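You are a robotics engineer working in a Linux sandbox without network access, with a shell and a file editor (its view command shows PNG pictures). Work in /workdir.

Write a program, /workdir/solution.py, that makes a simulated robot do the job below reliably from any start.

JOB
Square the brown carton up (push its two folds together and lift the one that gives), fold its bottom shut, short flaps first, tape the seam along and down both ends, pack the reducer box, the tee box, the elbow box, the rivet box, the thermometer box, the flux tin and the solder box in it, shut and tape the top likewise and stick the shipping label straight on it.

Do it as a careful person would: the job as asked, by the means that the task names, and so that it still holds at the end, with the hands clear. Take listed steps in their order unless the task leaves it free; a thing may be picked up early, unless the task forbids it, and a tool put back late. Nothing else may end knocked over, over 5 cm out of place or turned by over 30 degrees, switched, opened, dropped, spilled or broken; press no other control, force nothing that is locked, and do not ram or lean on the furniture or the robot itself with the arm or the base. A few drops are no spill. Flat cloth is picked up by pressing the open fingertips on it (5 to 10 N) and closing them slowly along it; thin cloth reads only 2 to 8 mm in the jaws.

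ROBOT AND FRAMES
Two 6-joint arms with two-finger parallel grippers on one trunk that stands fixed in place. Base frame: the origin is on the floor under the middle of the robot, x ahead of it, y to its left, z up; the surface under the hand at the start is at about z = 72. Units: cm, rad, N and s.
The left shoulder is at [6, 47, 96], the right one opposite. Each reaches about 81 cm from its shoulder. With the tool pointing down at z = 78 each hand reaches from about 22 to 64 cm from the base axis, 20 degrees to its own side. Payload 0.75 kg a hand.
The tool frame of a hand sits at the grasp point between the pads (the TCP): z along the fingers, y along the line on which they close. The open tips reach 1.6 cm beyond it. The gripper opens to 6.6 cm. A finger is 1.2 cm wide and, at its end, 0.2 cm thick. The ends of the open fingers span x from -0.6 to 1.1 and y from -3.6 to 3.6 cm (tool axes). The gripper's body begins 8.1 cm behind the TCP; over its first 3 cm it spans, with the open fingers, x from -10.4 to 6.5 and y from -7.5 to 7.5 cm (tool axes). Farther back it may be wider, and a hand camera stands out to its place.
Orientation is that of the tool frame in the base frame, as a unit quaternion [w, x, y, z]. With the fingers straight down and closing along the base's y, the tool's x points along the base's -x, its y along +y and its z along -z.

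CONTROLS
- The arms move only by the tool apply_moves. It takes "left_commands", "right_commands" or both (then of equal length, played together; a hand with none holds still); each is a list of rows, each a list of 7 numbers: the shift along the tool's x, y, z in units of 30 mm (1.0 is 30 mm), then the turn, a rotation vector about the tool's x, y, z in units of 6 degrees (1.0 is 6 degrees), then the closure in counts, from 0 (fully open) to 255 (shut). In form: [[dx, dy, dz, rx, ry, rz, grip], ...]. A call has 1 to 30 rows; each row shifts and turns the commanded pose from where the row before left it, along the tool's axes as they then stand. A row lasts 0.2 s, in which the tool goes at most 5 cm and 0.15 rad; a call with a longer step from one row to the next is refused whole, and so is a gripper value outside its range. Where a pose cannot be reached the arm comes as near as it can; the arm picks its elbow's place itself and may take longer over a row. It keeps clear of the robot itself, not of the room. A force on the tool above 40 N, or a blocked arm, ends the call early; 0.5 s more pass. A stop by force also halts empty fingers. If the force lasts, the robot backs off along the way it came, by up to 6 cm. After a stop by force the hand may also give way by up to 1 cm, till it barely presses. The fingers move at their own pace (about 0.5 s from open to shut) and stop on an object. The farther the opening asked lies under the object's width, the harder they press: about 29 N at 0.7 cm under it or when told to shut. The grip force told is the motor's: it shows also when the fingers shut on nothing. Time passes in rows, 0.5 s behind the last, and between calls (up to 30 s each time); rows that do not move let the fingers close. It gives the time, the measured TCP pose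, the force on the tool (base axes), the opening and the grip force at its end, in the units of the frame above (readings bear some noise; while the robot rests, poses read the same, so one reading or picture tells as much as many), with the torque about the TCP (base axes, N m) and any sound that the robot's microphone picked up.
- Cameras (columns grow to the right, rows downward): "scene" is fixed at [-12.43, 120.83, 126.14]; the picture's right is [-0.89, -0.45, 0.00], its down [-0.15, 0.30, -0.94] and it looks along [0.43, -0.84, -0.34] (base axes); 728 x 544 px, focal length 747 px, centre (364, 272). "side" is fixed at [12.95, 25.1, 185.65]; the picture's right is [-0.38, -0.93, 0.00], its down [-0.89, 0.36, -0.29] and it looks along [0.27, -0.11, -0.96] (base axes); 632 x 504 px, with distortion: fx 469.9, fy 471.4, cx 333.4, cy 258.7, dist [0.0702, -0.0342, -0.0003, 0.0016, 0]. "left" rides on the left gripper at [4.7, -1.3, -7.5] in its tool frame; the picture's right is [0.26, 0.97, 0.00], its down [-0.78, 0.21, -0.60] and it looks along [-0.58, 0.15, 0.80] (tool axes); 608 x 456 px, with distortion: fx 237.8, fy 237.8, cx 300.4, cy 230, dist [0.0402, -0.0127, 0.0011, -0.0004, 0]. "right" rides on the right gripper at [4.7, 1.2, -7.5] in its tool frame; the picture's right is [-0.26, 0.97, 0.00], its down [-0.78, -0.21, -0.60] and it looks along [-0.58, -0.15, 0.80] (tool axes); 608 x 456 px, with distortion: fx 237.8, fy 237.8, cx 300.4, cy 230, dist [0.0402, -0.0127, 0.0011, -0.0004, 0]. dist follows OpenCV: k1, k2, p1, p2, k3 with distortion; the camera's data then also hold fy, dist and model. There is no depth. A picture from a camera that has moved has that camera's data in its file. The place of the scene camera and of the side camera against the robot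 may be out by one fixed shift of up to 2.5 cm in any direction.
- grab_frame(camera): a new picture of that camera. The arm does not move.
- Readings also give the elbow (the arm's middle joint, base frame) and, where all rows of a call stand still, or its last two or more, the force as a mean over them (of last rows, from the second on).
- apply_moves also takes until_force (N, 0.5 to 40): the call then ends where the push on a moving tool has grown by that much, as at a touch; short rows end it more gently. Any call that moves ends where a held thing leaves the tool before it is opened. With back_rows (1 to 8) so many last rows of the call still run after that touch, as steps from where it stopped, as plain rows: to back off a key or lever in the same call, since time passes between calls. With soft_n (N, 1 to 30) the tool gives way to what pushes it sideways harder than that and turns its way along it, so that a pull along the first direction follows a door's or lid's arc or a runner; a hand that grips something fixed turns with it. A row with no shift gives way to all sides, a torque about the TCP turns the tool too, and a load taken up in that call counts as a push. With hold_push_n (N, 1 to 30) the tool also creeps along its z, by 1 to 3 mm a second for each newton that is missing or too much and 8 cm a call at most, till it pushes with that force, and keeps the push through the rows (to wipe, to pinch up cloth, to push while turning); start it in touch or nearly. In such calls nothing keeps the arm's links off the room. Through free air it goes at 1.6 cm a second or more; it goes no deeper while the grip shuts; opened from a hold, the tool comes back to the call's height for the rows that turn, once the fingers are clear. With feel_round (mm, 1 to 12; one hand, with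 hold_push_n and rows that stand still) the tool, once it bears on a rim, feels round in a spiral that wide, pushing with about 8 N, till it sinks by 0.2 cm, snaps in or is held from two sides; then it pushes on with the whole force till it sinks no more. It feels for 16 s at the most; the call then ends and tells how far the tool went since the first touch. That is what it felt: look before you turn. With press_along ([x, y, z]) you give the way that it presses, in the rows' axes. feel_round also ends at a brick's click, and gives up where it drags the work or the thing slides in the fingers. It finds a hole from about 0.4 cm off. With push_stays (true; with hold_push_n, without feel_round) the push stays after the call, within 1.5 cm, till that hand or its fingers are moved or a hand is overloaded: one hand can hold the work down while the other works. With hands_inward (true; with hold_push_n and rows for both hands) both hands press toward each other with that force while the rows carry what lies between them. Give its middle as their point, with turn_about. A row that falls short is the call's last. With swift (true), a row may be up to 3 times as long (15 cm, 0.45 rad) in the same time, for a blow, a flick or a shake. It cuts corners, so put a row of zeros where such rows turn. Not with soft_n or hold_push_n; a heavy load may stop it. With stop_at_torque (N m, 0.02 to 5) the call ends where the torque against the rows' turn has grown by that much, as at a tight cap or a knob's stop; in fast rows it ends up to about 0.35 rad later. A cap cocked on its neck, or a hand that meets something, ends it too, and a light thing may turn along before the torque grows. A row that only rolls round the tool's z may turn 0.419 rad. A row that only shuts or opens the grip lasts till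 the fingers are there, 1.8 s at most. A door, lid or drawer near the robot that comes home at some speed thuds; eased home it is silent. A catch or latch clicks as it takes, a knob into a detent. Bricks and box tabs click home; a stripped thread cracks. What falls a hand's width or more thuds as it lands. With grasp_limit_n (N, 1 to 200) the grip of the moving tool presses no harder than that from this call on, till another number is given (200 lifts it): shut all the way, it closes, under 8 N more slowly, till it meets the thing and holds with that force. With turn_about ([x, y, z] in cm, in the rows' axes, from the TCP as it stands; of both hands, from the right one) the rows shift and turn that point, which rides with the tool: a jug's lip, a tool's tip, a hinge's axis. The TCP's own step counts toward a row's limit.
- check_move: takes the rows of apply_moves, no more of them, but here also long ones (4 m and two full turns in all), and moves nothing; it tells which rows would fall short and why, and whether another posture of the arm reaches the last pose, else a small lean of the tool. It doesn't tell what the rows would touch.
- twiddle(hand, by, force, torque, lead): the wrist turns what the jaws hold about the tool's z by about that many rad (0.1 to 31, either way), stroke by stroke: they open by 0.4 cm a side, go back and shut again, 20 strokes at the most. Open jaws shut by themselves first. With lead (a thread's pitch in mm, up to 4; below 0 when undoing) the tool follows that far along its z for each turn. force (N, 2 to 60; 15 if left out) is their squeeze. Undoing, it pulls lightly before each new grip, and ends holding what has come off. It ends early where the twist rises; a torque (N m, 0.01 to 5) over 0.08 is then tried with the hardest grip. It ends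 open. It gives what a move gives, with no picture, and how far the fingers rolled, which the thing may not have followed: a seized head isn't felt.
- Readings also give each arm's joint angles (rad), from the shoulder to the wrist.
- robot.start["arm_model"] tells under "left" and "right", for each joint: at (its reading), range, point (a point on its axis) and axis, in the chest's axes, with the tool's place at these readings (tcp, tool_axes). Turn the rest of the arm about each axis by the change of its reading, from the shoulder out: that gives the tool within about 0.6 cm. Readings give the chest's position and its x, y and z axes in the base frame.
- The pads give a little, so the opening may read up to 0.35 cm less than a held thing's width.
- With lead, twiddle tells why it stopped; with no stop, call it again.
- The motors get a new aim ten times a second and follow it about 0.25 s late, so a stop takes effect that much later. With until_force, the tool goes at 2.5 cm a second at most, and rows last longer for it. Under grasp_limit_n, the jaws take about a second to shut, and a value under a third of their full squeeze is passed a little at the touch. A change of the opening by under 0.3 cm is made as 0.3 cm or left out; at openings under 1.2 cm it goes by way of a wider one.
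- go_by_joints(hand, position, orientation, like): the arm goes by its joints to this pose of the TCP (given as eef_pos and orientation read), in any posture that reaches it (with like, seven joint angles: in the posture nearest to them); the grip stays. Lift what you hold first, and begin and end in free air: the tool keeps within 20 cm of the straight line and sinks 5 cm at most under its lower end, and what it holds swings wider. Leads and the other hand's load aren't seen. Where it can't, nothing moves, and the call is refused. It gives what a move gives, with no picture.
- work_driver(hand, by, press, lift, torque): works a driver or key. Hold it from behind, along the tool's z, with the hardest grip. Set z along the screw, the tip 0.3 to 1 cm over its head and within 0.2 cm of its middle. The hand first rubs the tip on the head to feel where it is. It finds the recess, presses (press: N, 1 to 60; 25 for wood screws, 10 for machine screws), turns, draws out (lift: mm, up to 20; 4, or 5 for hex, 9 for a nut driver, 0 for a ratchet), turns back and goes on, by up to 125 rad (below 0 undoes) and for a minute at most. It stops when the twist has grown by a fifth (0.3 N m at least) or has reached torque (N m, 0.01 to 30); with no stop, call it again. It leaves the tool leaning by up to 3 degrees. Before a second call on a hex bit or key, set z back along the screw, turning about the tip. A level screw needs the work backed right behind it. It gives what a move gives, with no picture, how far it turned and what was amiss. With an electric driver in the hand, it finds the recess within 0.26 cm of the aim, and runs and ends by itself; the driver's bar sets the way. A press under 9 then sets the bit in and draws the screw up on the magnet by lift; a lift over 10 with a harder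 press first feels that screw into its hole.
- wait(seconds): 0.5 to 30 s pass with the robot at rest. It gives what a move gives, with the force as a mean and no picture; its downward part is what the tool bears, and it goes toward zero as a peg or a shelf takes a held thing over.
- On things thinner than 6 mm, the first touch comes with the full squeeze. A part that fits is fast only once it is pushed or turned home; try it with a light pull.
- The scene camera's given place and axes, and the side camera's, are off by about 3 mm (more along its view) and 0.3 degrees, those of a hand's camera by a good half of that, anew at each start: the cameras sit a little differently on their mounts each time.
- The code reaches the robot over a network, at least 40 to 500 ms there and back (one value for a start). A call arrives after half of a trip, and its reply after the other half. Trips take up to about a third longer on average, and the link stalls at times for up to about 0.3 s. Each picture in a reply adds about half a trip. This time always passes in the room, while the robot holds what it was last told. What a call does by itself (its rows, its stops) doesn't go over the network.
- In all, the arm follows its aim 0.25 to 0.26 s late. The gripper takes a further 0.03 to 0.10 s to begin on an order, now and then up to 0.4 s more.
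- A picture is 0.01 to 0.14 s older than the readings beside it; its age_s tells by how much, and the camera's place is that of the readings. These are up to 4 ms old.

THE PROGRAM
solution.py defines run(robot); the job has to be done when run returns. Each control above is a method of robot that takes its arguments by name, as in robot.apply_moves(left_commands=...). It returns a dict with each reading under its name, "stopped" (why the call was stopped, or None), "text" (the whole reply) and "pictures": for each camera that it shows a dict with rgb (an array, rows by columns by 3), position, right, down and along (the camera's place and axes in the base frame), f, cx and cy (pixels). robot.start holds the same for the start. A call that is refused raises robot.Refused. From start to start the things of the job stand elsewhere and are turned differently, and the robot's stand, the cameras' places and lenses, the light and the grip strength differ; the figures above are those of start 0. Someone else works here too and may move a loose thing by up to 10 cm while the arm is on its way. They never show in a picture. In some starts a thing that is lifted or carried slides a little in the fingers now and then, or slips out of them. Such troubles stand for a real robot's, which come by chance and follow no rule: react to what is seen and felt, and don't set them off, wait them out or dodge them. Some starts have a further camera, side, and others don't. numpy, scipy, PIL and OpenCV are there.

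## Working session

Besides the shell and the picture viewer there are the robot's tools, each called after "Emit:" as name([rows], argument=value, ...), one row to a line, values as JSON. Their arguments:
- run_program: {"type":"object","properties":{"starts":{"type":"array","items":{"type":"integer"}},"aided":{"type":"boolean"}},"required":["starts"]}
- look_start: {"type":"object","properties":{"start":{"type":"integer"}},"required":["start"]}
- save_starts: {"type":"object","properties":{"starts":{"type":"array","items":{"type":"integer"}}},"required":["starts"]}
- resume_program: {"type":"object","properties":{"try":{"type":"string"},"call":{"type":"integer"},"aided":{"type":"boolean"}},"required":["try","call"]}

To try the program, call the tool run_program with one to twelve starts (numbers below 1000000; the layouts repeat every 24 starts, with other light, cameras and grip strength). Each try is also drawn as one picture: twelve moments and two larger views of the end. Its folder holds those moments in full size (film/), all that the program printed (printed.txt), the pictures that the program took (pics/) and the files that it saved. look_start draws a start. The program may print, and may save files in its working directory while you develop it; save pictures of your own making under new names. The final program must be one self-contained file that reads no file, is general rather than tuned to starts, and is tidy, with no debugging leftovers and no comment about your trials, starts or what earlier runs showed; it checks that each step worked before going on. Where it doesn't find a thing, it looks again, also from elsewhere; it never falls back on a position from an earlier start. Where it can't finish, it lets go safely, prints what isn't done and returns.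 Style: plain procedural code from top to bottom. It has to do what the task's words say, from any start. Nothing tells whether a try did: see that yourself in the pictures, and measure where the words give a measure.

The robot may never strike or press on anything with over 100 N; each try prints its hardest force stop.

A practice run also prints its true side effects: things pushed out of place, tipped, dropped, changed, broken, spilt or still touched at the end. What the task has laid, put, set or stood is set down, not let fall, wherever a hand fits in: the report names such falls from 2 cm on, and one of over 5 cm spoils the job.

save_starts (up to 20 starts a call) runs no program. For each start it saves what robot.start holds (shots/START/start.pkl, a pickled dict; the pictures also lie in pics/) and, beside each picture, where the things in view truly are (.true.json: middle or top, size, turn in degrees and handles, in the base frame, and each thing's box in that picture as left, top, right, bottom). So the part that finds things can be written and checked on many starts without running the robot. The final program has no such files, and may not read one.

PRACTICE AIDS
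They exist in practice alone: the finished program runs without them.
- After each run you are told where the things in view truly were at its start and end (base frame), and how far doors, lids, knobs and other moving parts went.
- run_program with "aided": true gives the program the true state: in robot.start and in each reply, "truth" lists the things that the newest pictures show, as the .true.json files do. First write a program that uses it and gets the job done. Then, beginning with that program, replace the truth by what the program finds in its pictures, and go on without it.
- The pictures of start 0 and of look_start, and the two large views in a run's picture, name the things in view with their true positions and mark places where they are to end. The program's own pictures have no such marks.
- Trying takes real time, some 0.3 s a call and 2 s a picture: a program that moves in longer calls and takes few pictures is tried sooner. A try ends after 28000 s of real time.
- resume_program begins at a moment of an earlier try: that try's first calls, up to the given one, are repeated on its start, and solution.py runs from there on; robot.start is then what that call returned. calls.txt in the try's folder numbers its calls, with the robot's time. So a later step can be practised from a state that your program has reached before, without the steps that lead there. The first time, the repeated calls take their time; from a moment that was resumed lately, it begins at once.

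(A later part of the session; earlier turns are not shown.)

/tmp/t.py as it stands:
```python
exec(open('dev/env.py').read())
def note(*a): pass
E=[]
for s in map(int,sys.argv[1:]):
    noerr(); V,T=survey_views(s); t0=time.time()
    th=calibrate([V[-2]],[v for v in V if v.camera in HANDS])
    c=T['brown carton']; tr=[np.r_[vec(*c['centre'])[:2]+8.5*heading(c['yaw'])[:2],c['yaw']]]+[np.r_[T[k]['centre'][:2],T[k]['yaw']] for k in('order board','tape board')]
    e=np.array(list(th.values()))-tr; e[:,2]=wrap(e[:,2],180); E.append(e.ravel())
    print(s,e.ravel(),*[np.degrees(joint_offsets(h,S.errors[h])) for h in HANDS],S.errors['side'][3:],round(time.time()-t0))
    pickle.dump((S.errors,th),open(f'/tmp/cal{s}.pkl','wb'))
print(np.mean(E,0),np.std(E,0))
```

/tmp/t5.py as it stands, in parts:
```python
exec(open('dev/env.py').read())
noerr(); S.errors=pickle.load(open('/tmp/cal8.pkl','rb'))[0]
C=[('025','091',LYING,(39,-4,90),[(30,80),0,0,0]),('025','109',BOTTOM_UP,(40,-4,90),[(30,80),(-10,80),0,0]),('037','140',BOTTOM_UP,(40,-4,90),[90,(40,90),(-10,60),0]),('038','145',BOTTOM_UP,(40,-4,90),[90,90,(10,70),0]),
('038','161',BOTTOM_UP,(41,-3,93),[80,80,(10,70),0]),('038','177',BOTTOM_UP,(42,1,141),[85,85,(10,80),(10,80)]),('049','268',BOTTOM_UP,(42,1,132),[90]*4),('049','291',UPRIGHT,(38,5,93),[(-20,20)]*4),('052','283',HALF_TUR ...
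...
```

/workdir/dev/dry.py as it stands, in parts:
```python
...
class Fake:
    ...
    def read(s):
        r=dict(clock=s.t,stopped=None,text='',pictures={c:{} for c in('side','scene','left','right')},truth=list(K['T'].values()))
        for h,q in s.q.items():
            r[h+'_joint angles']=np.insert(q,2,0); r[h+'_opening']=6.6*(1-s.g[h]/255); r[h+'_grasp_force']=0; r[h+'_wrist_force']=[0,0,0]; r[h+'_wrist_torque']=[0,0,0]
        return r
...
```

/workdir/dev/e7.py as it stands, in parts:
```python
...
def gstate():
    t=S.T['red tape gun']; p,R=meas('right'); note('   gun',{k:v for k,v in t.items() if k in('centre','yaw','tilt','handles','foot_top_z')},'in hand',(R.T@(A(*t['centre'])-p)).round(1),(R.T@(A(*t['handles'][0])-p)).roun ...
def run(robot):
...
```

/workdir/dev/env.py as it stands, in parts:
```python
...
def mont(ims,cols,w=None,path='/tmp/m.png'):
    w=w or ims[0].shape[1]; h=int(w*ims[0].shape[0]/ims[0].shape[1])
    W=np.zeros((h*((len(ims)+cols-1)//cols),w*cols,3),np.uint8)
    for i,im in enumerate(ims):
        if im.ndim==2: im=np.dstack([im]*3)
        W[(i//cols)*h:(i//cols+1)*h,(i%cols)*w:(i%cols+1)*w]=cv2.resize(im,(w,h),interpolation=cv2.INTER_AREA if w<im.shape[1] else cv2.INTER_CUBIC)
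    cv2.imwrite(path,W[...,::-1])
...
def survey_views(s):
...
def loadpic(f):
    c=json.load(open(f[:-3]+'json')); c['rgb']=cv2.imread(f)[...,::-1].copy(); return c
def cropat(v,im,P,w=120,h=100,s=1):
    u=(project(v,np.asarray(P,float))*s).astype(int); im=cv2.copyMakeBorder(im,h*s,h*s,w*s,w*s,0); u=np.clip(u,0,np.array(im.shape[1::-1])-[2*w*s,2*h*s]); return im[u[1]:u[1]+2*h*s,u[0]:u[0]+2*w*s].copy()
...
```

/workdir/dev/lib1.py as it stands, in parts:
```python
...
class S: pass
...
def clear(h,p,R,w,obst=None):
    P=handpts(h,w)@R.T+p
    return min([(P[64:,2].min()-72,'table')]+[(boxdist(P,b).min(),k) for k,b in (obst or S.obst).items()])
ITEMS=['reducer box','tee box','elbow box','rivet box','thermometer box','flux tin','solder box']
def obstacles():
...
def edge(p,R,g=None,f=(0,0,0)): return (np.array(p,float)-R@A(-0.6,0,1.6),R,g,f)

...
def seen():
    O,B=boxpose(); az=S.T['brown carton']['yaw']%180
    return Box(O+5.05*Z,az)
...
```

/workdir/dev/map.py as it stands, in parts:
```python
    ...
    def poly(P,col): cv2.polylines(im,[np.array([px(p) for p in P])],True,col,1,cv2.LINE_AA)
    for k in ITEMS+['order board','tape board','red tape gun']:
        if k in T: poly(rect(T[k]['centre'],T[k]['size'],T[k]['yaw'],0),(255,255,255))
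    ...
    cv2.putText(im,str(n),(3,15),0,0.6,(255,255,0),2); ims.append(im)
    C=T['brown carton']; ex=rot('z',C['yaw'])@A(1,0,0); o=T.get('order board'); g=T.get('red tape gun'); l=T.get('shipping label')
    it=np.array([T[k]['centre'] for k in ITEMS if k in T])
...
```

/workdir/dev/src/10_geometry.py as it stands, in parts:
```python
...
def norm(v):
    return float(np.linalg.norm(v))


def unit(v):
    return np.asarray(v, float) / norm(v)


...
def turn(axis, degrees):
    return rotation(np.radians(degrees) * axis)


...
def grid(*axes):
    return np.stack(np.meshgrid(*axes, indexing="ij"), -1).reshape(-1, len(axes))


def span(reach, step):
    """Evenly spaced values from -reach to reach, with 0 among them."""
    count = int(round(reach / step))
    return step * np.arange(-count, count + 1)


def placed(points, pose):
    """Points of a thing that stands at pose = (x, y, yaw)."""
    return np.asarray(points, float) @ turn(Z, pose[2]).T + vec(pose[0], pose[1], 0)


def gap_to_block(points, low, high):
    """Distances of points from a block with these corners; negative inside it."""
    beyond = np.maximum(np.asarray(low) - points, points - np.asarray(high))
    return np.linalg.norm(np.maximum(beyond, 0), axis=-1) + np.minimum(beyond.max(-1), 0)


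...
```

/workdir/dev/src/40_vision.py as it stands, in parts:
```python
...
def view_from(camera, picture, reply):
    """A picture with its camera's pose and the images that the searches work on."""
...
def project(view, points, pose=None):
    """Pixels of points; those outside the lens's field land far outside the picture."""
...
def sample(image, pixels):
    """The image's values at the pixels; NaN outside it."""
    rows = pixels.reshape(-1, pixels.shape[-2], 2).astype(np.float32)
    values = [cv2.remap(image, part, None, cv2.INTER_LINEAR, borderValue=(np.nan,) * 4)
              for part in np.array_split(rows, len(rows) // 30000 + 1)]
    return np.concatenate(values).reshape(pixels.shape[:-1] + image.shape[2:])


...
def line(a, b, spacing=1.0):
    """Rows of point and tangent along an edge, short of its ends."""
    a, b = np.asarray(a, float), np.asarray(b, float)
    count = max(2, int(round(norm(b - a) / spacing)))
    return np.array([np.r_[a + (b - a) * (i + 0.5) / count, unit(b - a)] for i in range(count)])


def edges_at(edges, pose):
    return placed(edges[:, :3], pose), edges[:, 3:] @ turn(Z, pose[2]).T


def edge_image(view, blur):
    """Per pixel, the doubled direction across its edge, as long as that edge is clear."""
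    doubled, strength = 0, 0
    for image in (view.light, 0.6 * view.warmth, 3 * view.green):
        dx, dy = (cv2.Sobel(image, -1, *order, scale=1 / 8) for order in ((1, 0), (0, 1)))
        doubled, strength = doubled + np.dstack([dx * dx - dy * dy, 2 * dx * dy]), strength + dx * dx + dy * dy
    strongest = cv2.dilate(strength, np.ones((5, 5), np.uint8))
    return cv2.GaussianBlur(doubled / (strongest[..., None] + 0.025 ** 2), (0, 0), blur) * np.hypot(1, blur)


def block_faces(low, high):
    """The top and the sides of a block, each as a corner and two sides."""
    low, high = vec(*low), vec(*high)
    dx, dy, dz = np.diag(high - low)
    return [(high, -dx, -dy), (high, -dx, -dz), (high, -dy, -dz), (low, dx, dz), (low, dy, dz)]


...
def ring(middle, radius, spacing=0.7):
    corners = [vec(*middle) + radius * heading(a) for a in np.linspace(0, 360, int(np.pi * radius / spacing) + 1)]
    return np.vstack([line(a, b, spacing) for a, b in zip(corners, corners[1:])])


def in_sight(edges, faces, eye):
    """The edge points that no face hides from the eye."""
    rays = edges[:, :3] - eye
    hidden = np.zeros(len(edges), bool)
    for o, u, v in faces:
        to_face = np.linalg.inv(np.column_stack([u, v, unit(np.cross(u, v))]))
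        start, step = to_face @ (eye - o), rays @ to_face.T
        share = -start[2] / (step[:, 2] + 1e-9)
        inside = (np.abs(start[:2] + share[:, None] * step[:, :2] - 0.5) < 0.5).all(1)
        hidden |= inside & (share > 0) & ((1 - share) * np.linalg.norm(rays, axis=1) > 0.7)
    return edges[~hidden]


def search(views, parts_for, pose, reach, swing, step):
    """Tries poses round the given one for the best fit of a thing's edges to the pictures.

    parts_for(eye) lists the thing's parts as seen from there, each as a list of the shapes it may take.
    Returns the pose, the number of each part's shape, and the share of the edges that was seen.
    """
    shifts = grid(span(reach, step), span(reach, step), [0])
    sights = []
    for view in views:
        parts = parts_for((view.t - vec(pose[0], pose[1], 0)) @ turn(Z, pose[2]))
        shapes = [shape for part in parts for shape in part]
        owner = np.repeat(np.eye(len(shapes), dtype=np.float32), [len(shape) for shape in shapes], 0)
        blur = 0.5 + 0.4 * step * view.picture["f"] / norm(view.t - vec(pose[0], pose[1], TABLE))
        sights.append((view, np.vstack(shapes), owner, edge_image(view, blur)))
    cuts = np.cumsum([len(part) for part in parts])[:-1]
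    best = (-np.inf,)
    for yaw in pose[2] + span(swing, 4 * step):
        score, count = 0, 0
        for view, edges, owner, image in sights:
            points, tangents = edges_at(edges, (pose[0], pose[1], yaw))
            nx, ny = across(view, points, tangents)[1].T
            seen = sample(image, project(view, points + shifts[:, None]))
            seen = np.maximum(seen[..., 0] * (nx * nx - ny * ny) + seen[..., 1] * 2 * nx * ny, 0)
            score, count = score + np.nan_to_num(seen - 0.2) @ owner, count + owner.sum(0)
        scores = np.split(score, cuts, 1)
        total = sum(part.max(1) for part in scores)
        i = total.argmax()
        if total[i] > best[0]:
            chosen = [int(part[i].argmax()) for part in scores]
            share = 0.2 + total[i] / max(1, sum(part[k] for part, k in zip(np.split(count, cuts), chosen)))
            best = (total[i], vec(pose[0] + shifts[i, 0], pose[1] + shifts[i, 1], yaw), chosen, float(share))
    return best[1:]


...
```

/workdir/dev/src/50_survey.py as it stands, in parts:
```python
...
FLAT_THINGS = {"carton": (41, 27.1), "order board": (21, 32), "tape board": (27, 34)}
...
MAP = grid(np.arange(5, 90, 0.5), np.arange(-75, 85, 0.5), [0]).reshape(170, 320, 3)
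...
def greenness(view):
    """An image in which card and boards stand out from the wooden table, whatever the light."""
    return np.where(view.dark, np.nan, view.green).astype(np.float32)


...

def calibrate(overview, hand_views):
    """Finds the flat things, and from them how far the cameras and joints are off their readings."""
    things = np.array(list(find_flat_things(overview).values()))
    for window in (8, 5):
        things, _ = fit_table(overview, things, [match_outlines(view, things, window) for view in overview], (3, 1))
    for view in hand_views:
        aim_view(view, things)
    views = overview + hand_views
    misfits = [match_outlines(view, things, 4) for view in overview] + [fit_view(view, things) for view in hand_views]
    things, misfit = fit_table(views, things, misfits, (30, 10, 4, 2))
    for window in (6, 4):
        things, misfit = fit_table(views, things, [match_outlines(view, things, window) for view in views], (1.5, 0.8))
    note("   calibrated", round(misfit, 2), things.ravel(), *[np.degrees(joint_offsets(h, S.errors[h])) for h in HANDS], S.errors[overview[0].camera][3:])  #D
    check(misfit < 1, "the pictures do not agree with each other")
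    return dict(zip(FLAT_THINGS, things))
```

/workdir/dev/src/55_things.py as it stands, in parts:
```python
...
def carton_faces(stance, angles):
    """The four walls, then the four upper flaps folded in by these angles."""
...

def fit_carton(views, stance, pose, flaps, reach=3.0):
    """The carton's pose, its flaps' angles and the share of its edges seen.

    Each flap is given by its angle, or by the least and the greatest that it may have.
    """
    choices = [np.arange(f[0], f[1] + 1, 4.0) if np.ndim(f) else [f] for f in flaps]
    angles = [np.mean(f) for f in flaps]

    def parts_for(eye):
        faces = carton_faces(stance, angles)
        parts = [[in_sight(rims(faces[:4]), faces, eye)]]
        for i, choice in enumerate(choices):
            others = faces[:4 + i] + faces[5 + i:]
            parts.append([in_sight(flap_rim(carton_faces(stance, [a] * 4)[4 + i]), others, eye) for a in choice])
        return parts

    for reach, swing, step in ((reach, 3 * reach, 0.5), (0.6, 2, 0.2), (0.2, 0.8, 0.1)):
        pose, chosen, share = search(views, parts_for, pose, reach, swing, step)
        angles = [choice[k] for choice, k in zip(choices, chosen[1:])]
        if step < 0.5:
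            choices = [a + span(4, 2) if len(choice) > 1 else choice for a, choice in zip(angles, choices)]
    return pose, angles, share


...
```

View /tmp/m.png

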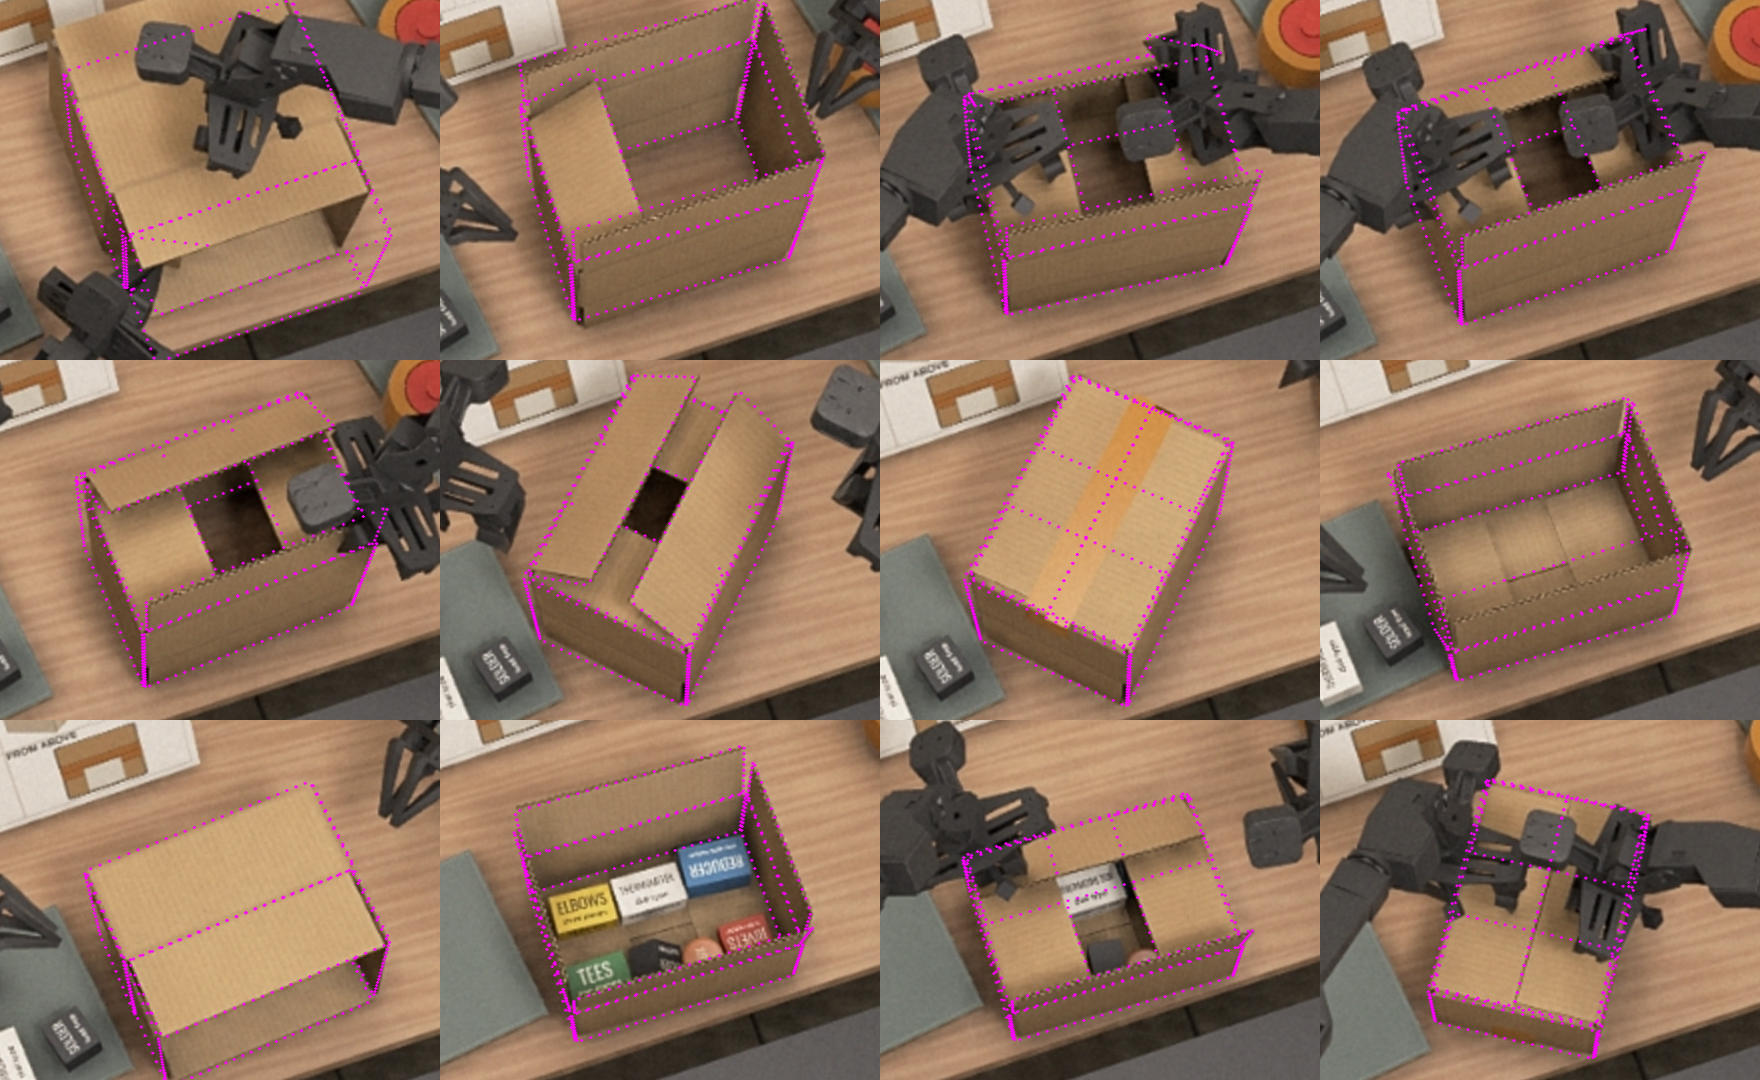

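```bash
cd /workdir; python3 - <<'E'
s=open('dev/src/40_vision.py').read()
s=s.replace('''    """Per pixel, the doubled direction across its edge, as long as that edge is clear."""''','''    """Per pixel: the doubled direction across its edge, as long as that edge is clear, and how bare the table is."""''')
s=s.replace('''    return cv2.GaussianBlur(doubled / (strongest[..., None] + 0.025 ** 2), (0, 0), blur) * np.hypot(1, blur)
''','''    edges = doubled / (strongest[..., None] + 0.02 ** 2) * np.hypot(1, 1.3 * blur)
    _, warmth, green = S.wood[view.camera]
    bare = (np.abs(view.green - green + 0.01) < 0.028) & (np.abs(view.warmth - warmth) < 0.15) & ~view.dark
    return cv2.GaussianBlur(np.dstack([edges, bare]).astype(np.float32), (0, 0), blur)
''')
s=s.replace('''        owner = np.repeat(np.eye(len(shapes), dtype=np.float32), [len(shape) for shape in shapes], 0)
''','''        edges = np.vstack(shapes)
        points, tangents = edges_at(edges, pose)
        rays = (points - view.t) / np.linalg.norm(points - view.t, axis=1, keepdims=True)
        broadside = np.linalg.norm(np.cross(rays, tangents), axis=1, keepdims=True)
        owner = broadside * np.repeat(np.eye(len(shapes)), [len(shape) for shape in shapes], 0)
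''').replace("sights.append((view, np.vstack(shapes), owner","sights.append((view, edges, owner")
s=s.replace('''            seen = np.maximum(seen[..., 0] * (nx * nx - ny * ny) + seen[..., 1] * 2 * nx * ny, 0)
            score, count = score + np.nan_to_num(seen - 0.2) @ owner, count + owner.sum(0)
''','''            edge = np.maximum(seen[..., 0] * (nx * nx - ny * ny) + seen[..., 1] * 2 * nx * ny, 0)
            score = score + np.nan_to_num(edge - 0.2 - np.maximum(seen[..., 2] - 0.5, 0)) @ owner
            count = count + np.isfinite(edge[len(edge) // 2]) @ owner
''')
open('dev/src/40_vision.py','w').write(s)
s=open('dev/src/55_things.py').read()
a=s.index('def fit_carton')
s=s[:a]+'''def carton_parts(stance, angles, choices, eye):
    """The edges in sight of the walls, and of each flap at each of the angles that it may have."""
    faces = carton_faces(stance, angles)
    walls = [edge for o, u, v in faces[:4] for edge in (line(o, o + v), line(o + v, o + u + v))]
    parts = [[in_sight(np.vstack(walls), faces, eye)]]
    for i, choice in enumerate(choices):
        parts.append([])
        for angle in choice:
            o, u, v = carton_faces(stance, [angle] * 4)[4 + i]
            edges = [line(o, o + v), line(o + u, o + u + v), line(o + v, o + u + v)]
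            hinge = [line(faces[i][0], faces[i][0] + faces[i][1])]
            covered = i < 2 and min(angles[2:]) > 80
            edges = hinge if covered else edges + hinge * int(angle > 22)
            parts[-1].append(in_sight(np.vstack(edges), faces[:4 + i] + faces[5 + i:], eye))
    return parts


def fit_carton(views, stance, pose, flaps, reach=3.0):
    """The carton's pose, its flaps' angles and the share of its edges seen.

    Each flap is given by its angle, or by the least and the greatest that it may have.
    """
    choices = [np.arange(f[0], f[1] + 1, 4.0) if np.ndim(f) else [f] for f in flaps]
    angles = [np.mean(f) for f in flaps]
    for reach, swing, step in ((reach, 3 * reach, 0.5), (1, 3, 0.25), (0.3, 1.2, 0.1)):
        pose, chosen, share = search(views, lambda eye: carton_parts(stance, angles, choices, eye), pose, reach, swing, step)
        angles = [choice[k] for choice, k in zip(choices, chosen[1:])]
        if step < 0.5:
            choices = [a + span(4, 2) if len(choice) > 1 else choice for a, choice in zip(angles, choices)]
    return pose, angles, share

'''
open('dev/src/55_things.py','w').write(s)
s=open('dev/src/50_survey.py').read()
s=s.replace('''def calibrate(''','''def colour_of_wood(views, things):
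    """The colour in which these views show the bare table round the carton."""
    gaps = [gap_to_block(((MAP - vec(x, y, 0)) @ turn(Z, yaw))[..., :2], -vec(*size) / 2, vec(*size) / 2)
            for (x, y, yaw), size in zip(things, FLAT_THINGS.values())]
    bare = MAP[(np.min(gaps, 0) > 2) & (gaps[0] < 8) & (MAP[..., 0] > 28)] + TABLE * Z
    colours = np.vstack([sample(np.dstack([view.light, view.warmth, greenness(view)]), project(view, bare))
                         for view in views])
    return np.median(colours[np.isfinite(colours).all(1)], 0)


def calibrate(''').replace('''    return dict(zip(FLAT_THINGS, things))''','''    S.wood = {camera: colour_of_wood([view for view in views if view.camera == camera], things)
              for camera in {view.camera for view in views}}
    return dict(zip(FLAT_THINGS, things))''')
open('dev/src/50_survey.py','w').write(s)
E
sed -i "s/pickle.dump((S.errors,th)/pickle.dump((S.errors,th,S.wood)/" /tmp/t.py; python3 /tmp/t.py 8 11 22 1 3 5 14 17 >/dev/null
sed -i "s/S.errors=pickle.load(open('\/tmp\/cal8.pkl','rb'))\[0\]/S.errors,_,S.wood=pickle.load(open('\/tmp\/cal8.pkl','rb'))/; s/(39,-4,90)/(42,-4,90)/; /^# colours/,\$d" /tmp/t5.py; python3 /tmp/t5.py
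cat > /tmp/t6.py <<'E'
exec(open('dev/env.py').read())
import collections
def note(*a): pass
D=collections.defaultdict(list)
for s in (8,11,22,1,3,5,14,17):
    S.errors,th,S.wood=pickle.load(open(f'/tmp/cal{s}.pkl','rb')); V,T=survey_views(s); print(s,*[S.wood[c] for c in('side','left','right')])
    for v in (V[-2],V[3],V[9]):
      img=np.dstack([v.light,v.warmth,v.green])
      for k,t in T.items():
        if k.endswith('box') or k=='flux tin': P=placed(grid(span(t['size'][0]/2-1,.3),span(t['size'][1]/2-1,.3),[t['foot_top_z'][1]]),(*t['centre'][:2],t['yaw']))
        elif k=='red tape gun' and v.camera=='side':
            for kk,P in(('handle',grid(np.arange(-13,-5,.3),[-1.8],[77.8])),('roll',ring((3.8,.9,78.8),4.5)[:,:3]),('hub',ring((3.8,.9,78.8),2)[:,:3])):
                D[kk].append(np.nanmedian(sample(img,project(v,placed(P,(*t['centre'][:2],t['yaw'])))),0)-S.wood[v.camera])
            continue
        elif k=='tape board' and v.camera=='side': P=placed(grid(span(4,1),span(3,1)-11,[73.2]),(*t['centre'][:2],t['yaw']))
        elif k=='shipping label' and v.camera=='side': P=placed(grid(span(2,.3),span(2,.3),[80.7]),(*t['centre'][:2],t['yaw']))
        else: continue
        c=np.nanmedian(sample(img,project(v,P)),0)-S.wood[v.camera]
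        if v.camera=='side' or c[0]>-1.7: D[k].append(c)
for k,c in D.items(): print(k,len(c),*np.nanpercentile(c,[10,50,90],axis=0))
print(T['shipping label'],T['label feeder'],T['red tape gun'],T['carton leaflet'] if 'carton leaflet' in T else '')
E
python3 /tmp/t6.py 2>/dev/null
```

```text
025 091 [43.1  -4.25 91.4 ] [52.  0.  0.  0.] 0.38 0.2
025 109 [40.5  -3.85 88.4 ] [54.  2.  0.  0.] 0.31 0.4
037 140 [38.25 -4.1  84.2 ] [90. 92. 36.  0.] 0.17 0.4
038 145 [39.4 -3.6 91.6] [90. 90. 48.  0.] 0.24 0.3
038 161 [38.25 -4.   92.  ] [80. 80. 52.  0.] 0.27 0.2
038 177 [ 41.35   3.1  135.8 ] [85. 85. 54. 46.] 0.29 0.5
049 268 [ 41.15   3.25 135.6 ] [90 90 90 90] 0.23 0.1
049 291 [38.9   5.15 89.6 ] [-2.  4.  6. 12.] 0.33 0.4
052 283 [42.5  3.9 95. ] [0 0 0 0] 0.29 0.1
052 375 [37.05  2.35 87.6 ] [ -2.   6.   0. -14.] 0.39 0.4
054 400 [35.1  3.  88. ] [85. 85. 24.  0.] 0.28 0.3
054 421 [ 40.     2.25 147.6 ] [90 90 90 90] 0.27 0.1
8 [ 5.03  0.49 -0.04] [ 5.13  0.45 -0.03] [ 5.03  0.47 -0.04]
11 [ 5.16  0.45 -0.03] [ 4.9   0.51 -0.03] [ 4.85  0.46 -0.02]
22 [5.35 0.45 0.04] [5.17 0.5  0.01] [5.   0.46 0.  ]
1 [5.23 0.35 0.  ] [ 5.11  0.43 -0.01] [ 5.15  0.44 -0.02]
3 [ 4.99  0.52 -0.02] [ 5.02  0.46 -0.02] [ 4.9   0.51 -0.02]
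5 [ 4.99  0.37 -0.02] [ 5.09  0.38 -0.02] [ 5.04  0.42 -0.02]
14 [ 5.12  0.44 -0.02] [ 5.05  0.5  -0.04] [ 5.08  0.48 -0.02]
17 [ 5.01  0.52 -0.02] [ 4.93  0.48 -0.01] [ 5.11  0.48 -0.03]
reducer box 24 [-1.07 -0.81  0.02] [ 0.03 -0.75  0.08] [ 0.14 -0.32  0.09]
tee box 24 [-0.08 -0.44  0.19] [-0.02 -0.42  0.25] [ 0.04 -0.37  0.27]
elbow box 24 [-0.25  0.11  0.15] [-0.08  0.36  0.23] [-0.    0.57  0.28]
rivet box 24 [-0.04 -0.   -0.2 ] [ 0.01  0.06 -0.17] [ 0.07  0.15 -0.15]
thermometer box 24 [ 0.19 -0.43  0.  ] [ 0.3  -0.39  0.03] [ 0.35 -0.35  0.04]
flux tin 24 [-0.19  0.09 -0.02] [-0.12  0.5   0.01] [0.08 0.65 0.03]
solder box 23 [-0.58 -0.42  0.  ] [-0.29 -0.39  0.03] [-0.15 -0.33  0.04]
shipping label 8 [ 0.19 -0.43 -0.01] [ 0.33 -0.41  0.03] [ 0.36 -0.35  0.03]
handle 8 [-0.42  0.45 -0.47] [-0.4   0.56 -0.45] [-0.29  0.59 -0.4 ]
roll 8 [-0.33  0.57  0.06] [-0.26  0.63  0.06] [-0.24  0.66  0.08]
hub 8 [-0.47  0.52 -0.49] [-0.44  0.61 -0.47] [-0.36  0.64 -0.43]
tape board 8 [-0.32 -0.46  0.05] [-0.27 -0.44  0.08] [-0.24 -0.38  0.09]
{'name': 'shipping label', 'centre': [54.7, -38.8, 80.7], 'size': [7.6, 11.4, 0.0], 'yaw': -81.0, 'tilt': 0, 'foot_top_z': [80.6, 80.8]} {'name': 'label feeder', 'centre': [57.3, -38.4, 76.9], 'size': [12.0, 11.8, 7.5], 'yaw': -81.0, 'tilt': 0, 'foot_top_z': [73.2, 80.7]} {'name': 'red tape gun', 'centre': [45.3, -24.2, 76.1], 'size': [30.7, 12.5, 5.8], 'yaw': 9.0, 'tilt': 0, 'foot_top_z': [73.2, 79.0], 'handles': [[36.3, -27.3, 76.1]]} {'name': 'carton leaflet', 'centre': [76.3, 44.5, 85.3], 'size': [42.0, 19.3, 26.5], 'yaw': -86.0, 'tilt': 0, 'foot_top_z': [72.0, 98.5]}
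```

View /tmp/m.png

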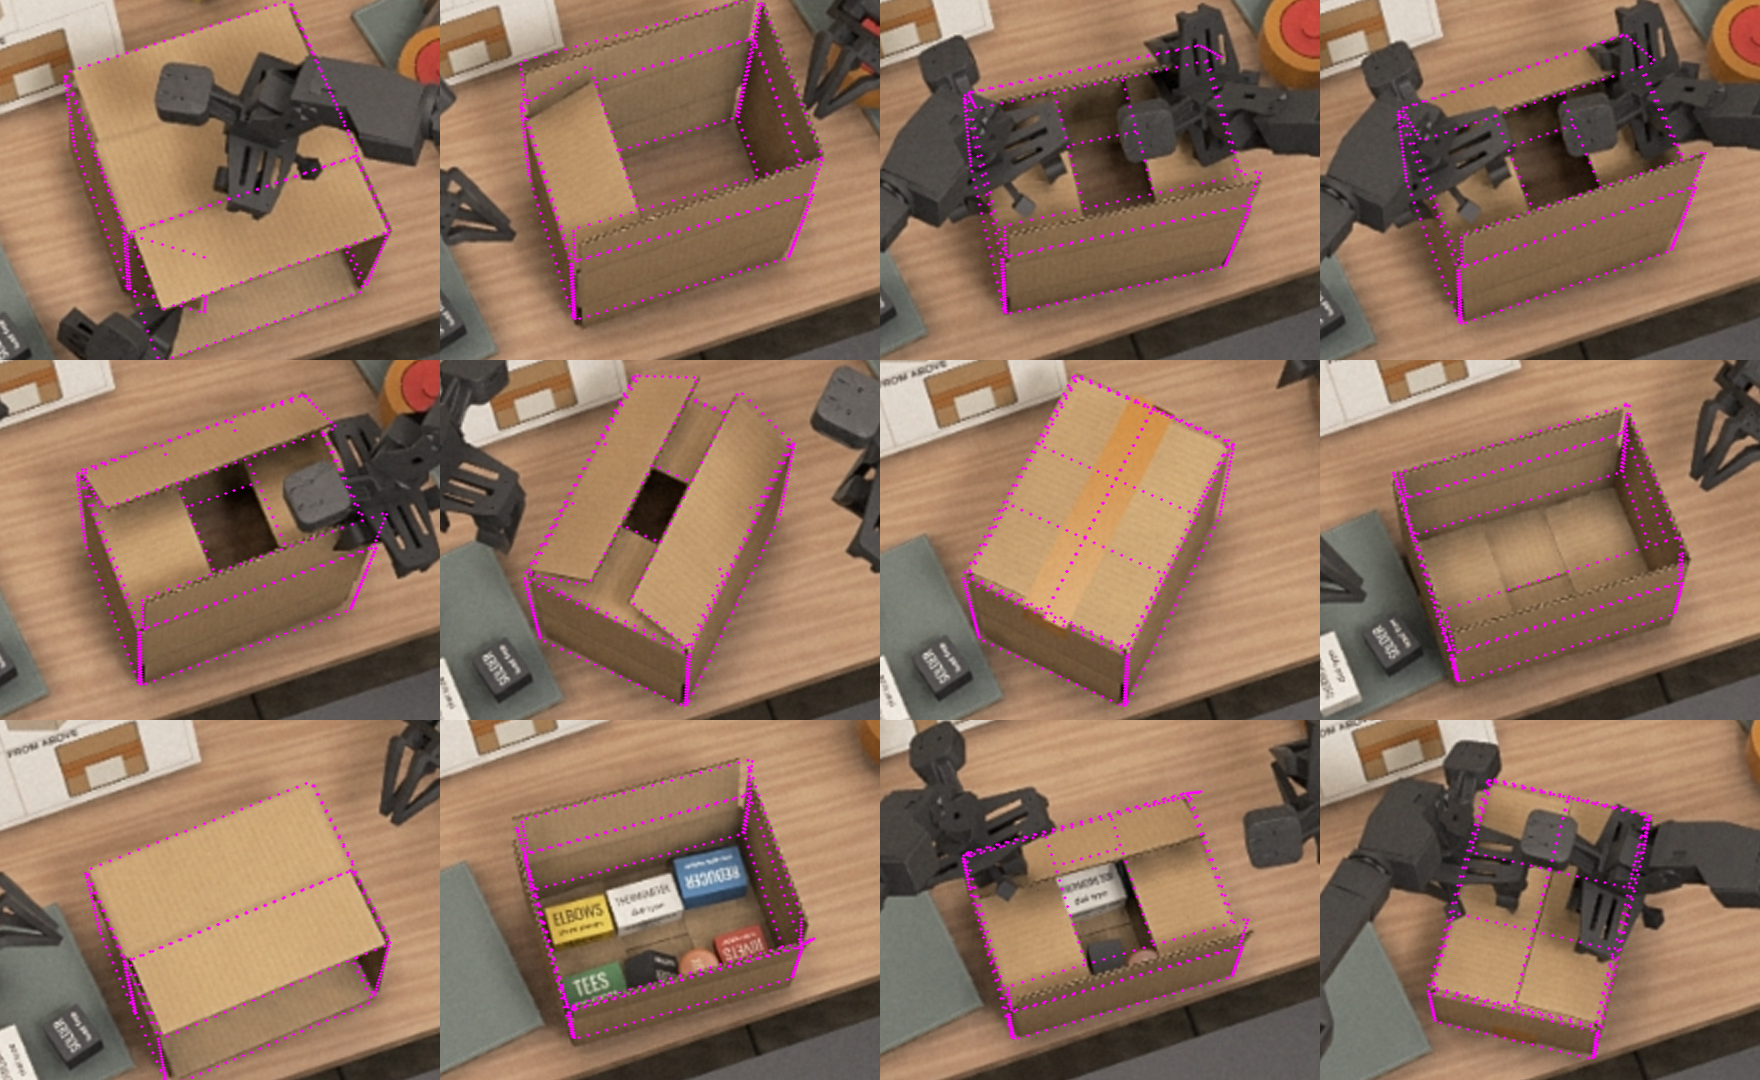

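```bash
cd /workdir; cat > /tmp/t7.py <<'E'
exec(open('dev/env.py').read())
S.errors,_,S.wood=pickle.load(open('/tmp/cal8.pkl','rb')); ims=[]
for r,n in(('049','291'),('054','400')):
    v=view_from('side',loadpic(f'runs/{r}_start8/pics/{n}_side.png'),None); e=edge_image(v,0.65)
    for im in(v.picture['rgb'],np.hypot(e[...,0],e[...,1])*255,e[...,2]*255,(v.green+0.08)*1600):
        ims.append(cropat(v,np.clip(im,0,255).astype(np.uint8),vec(38,3,82),110,90))
mont(ims,4,440)
E
python3 /tmp/t7.py; grep -h -E "brown carton:" runs/049_start8/log.txt | tail -1 | cut -c1-200;  grep -h -E "brown carton:" runs/054_start8/log.txt | sed -n '1p;7p' | cut -c1-250
```

```text
   truth  brown carton:[46.1, 5.9, 77.6] y-91.0 t90 [24.0, 10.1, 0.4] right t=0 left t=0 left wall=88 right wall=88 left b=90
   truth  brown carton:[44.3, 2.9, 77.2] y-92.0 t90 [24.0, 10.1, 0.4] left t=112 right t=58 left wall=88 left b=90 right wall=88 back t=-9
   truth  brown carton:[43.0, 2.5, 77.2] y-93.0 t90 [24.0, 10.1, 0.4] back t=-1 right t=86 back wall=92 right wall=88 front t=51 right b=90
```

View /tmp/m.png

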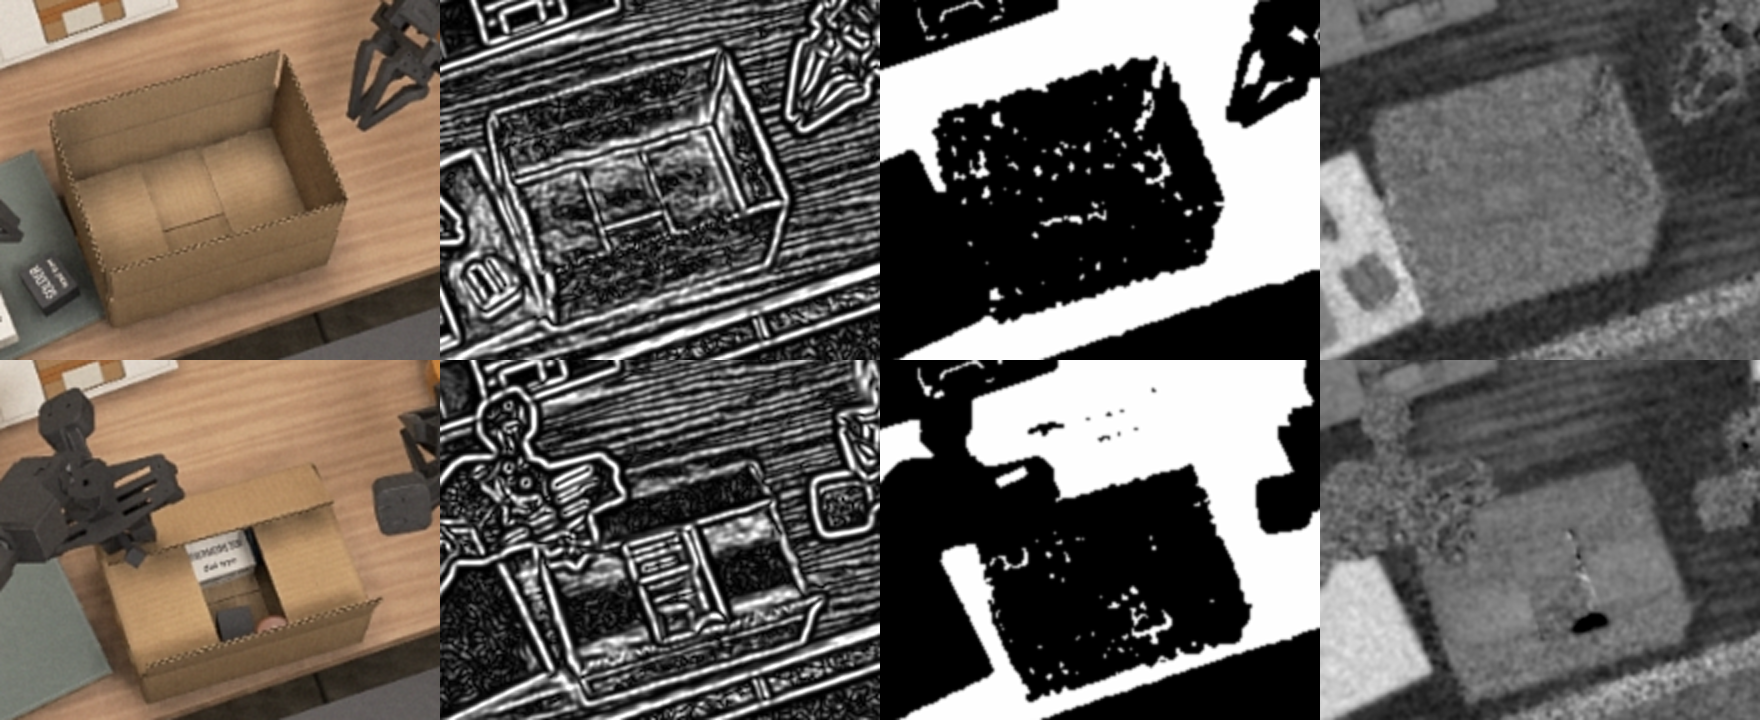

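```bash
cd /workdir; python3 - <<'E'
s=open('dev/src/40_vision.py').read()
a=s.index('def edge_image'); b=s.index('def block_faces')
s=s[:a]+'''def slopes(image):
    return [cv2.Sobel(image.astype(np.float32), -1, *order, scale=1 / 8) for order in ((1, 0), (0, 1))]


def edge_image(view, blur):
    """Per pixel: the doubled direction across its edge, as long as that edge is clear, and the way into card."""
    doubled, strength = 0, 0
    for image in (view.light, 0.6 * view.warmth, 1.5 * view.green):
        dx, dy = slopes(image - cv2.GaussianBlur(image, (0, 0), 3))
        doubled, strength = doubled + np.dstack([dx * dx - dy * dy, 2 * dx * dy]), strength + dx * dx + dy * dy
    strongest = cv2.dilate(strength, np.ones((5, 5), np.uint8))
    edges = doubled / (strongest[..., None] + 0.02 ** 2) * np.hypot(1, 1.3 * blur)
    _, warmth, green = S.wood[view.camera]
    card = np.clip((view.green - green) / 0.04, 0, 1) * np.clip((view.warmth - warmth + 0.25) / 0.15, 0, 1)
    inward = np.dstack(slopes(card)) * 2.5 * np.hypot(1.5, blur)
    return cv2.GaussianBlur(np.dstack([edges, inward]).astype(np.float32), (0, 0), blur)


'''+s[b:]
a=s.index('def in_sight'); b=s.index('def search')
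s=s[:a]+'''def hidden(points, faces, eye, margin):
    """Whether the eye's ray to each point meets a face at least the margin before it."""
    rays = points - eye
    met = np.zeros(len(points), bool)
    for o, u, v in faces:
        to_face = np.linalg.inv(np.column_stack([u, v, unit(np.cross(u, v))]))
        start, step = to_face @ (eye - o), rays @ to_face.T
        share = -start[2] / (step[:, 2] + 1e-9)
        inside = (np.abs(start[:2] + share[:, None] * step[:, :2] - 0.5) < 0.51).all(1)
        met |= inside & (share > 0) & ((1 - share) * np.linalg.norm(rays, axis=1) > margin)
    return met


def in_sight(edges, faces, eye):
    return edges[~hidden(edges[:, :3], faces, eye, 0.7)]


def card_edges(edges, faces, eye):
    """The edges in sight of a thing of card, with the side on which it lies for those that outline it."""
    edges = in_sight(edges, faces, eye)
    side = np.cross(edges[:, :3] - eye, edges[:, 3:6])
    side *= 0.6 / (np.linalg.norm(side, axis=1, keepdims=True) + 1e-9)
    edges[:, 6] = np.subtract(*[1.0 * hidden(edges[:, :3] + way * side, faces, eye, -99) for way in (1, -1)])
    return edges


'''+s[b:]
s=s.replace('''            score = score + np.nan_to_num(edge - 0.2 - np.maximum(seen[..., 2] - 0.5, 0)) @ owner
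''','''            outline = np.clip((seen[..., 2] * nx + seen[..., 3] * ny) * edges[:, 6], -0.2, 1)
            score = score + np.nan_to_num(edge + outline - 0.15) @ owner
''').replace("share = 0.2 +","share = 0.15 +")
s=s.replace('"""Rows of point and tangent along an edge, short of its ends."""','"""Rows along an edge, short of its ends: point, tangent, and the side on which card lies if that is known."""')
s=s.replace("unit(b - a)] for i","unit(b - a), 0] for i").replace("edges[:, 3:] @","edges[:, 3:6] @")
open('dev/src/40_vision.py','w').write(s)
s=open('dev/src/55_things.py').read()
s=s.replace("[[in_sight(np.vstack(walls), faces, eye)]]","[[card_edges(np.vstack(walls), faces, eye)]]").replace("in_sight(np.vstack(edges), faces[:4 + i] + faces[5 + i:], eye)","card_edges(np.vstack(edges), faces[:4 + i] + faces[5 + i:] + [(o, u, v)], eye)")
open('dev/src/55_things.py','w').write(s)
E
python3 /tmp/t5.py
```

```text
025 091 [43.1  -4.25 91.4 ] [82.  0.  0.  0.] 0.76 0.3
025 109 [40.   -3.85 90.  ] [54.  2.  0.  0.] 0.68 0.5
037 140 [37.4  -3.85 84.6 ] [90. 90. 26.  0.] 0.42 0.5
038 145 [39.5 -3.5 91.4] [90. 90. 26.  0.] 0.5 0.3
038 161 [38.4 -4.  92.2] [80. 80. 26.  0.] 0.57 0.3
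038 177 [ 41.4   3.1 135.8] [85. 85. 54. 46.] 0.54 0.6
049 268 [ 41.35   3.15 136.4 ] [90 90 90 90] 0.52 0.1
049 291 [38.15  5.65 88.8 ] [-6.  0.  2. 18.] 0.7 0.6
052 283 [42.75  3.75 95.  ] [0 0 0 0] 0.8 0.1
052 375 [36.35  2.7  88.  ] [ -6.   4.  -6. -10.] 0.84 0.5
054 400 [35.1  3.1 88.2] [ 85.  85.  24. -16.] 0.66 0.4
054 421 [ 40.    2.2 147.8] [90 90 90 90] 0.53 0.1
```

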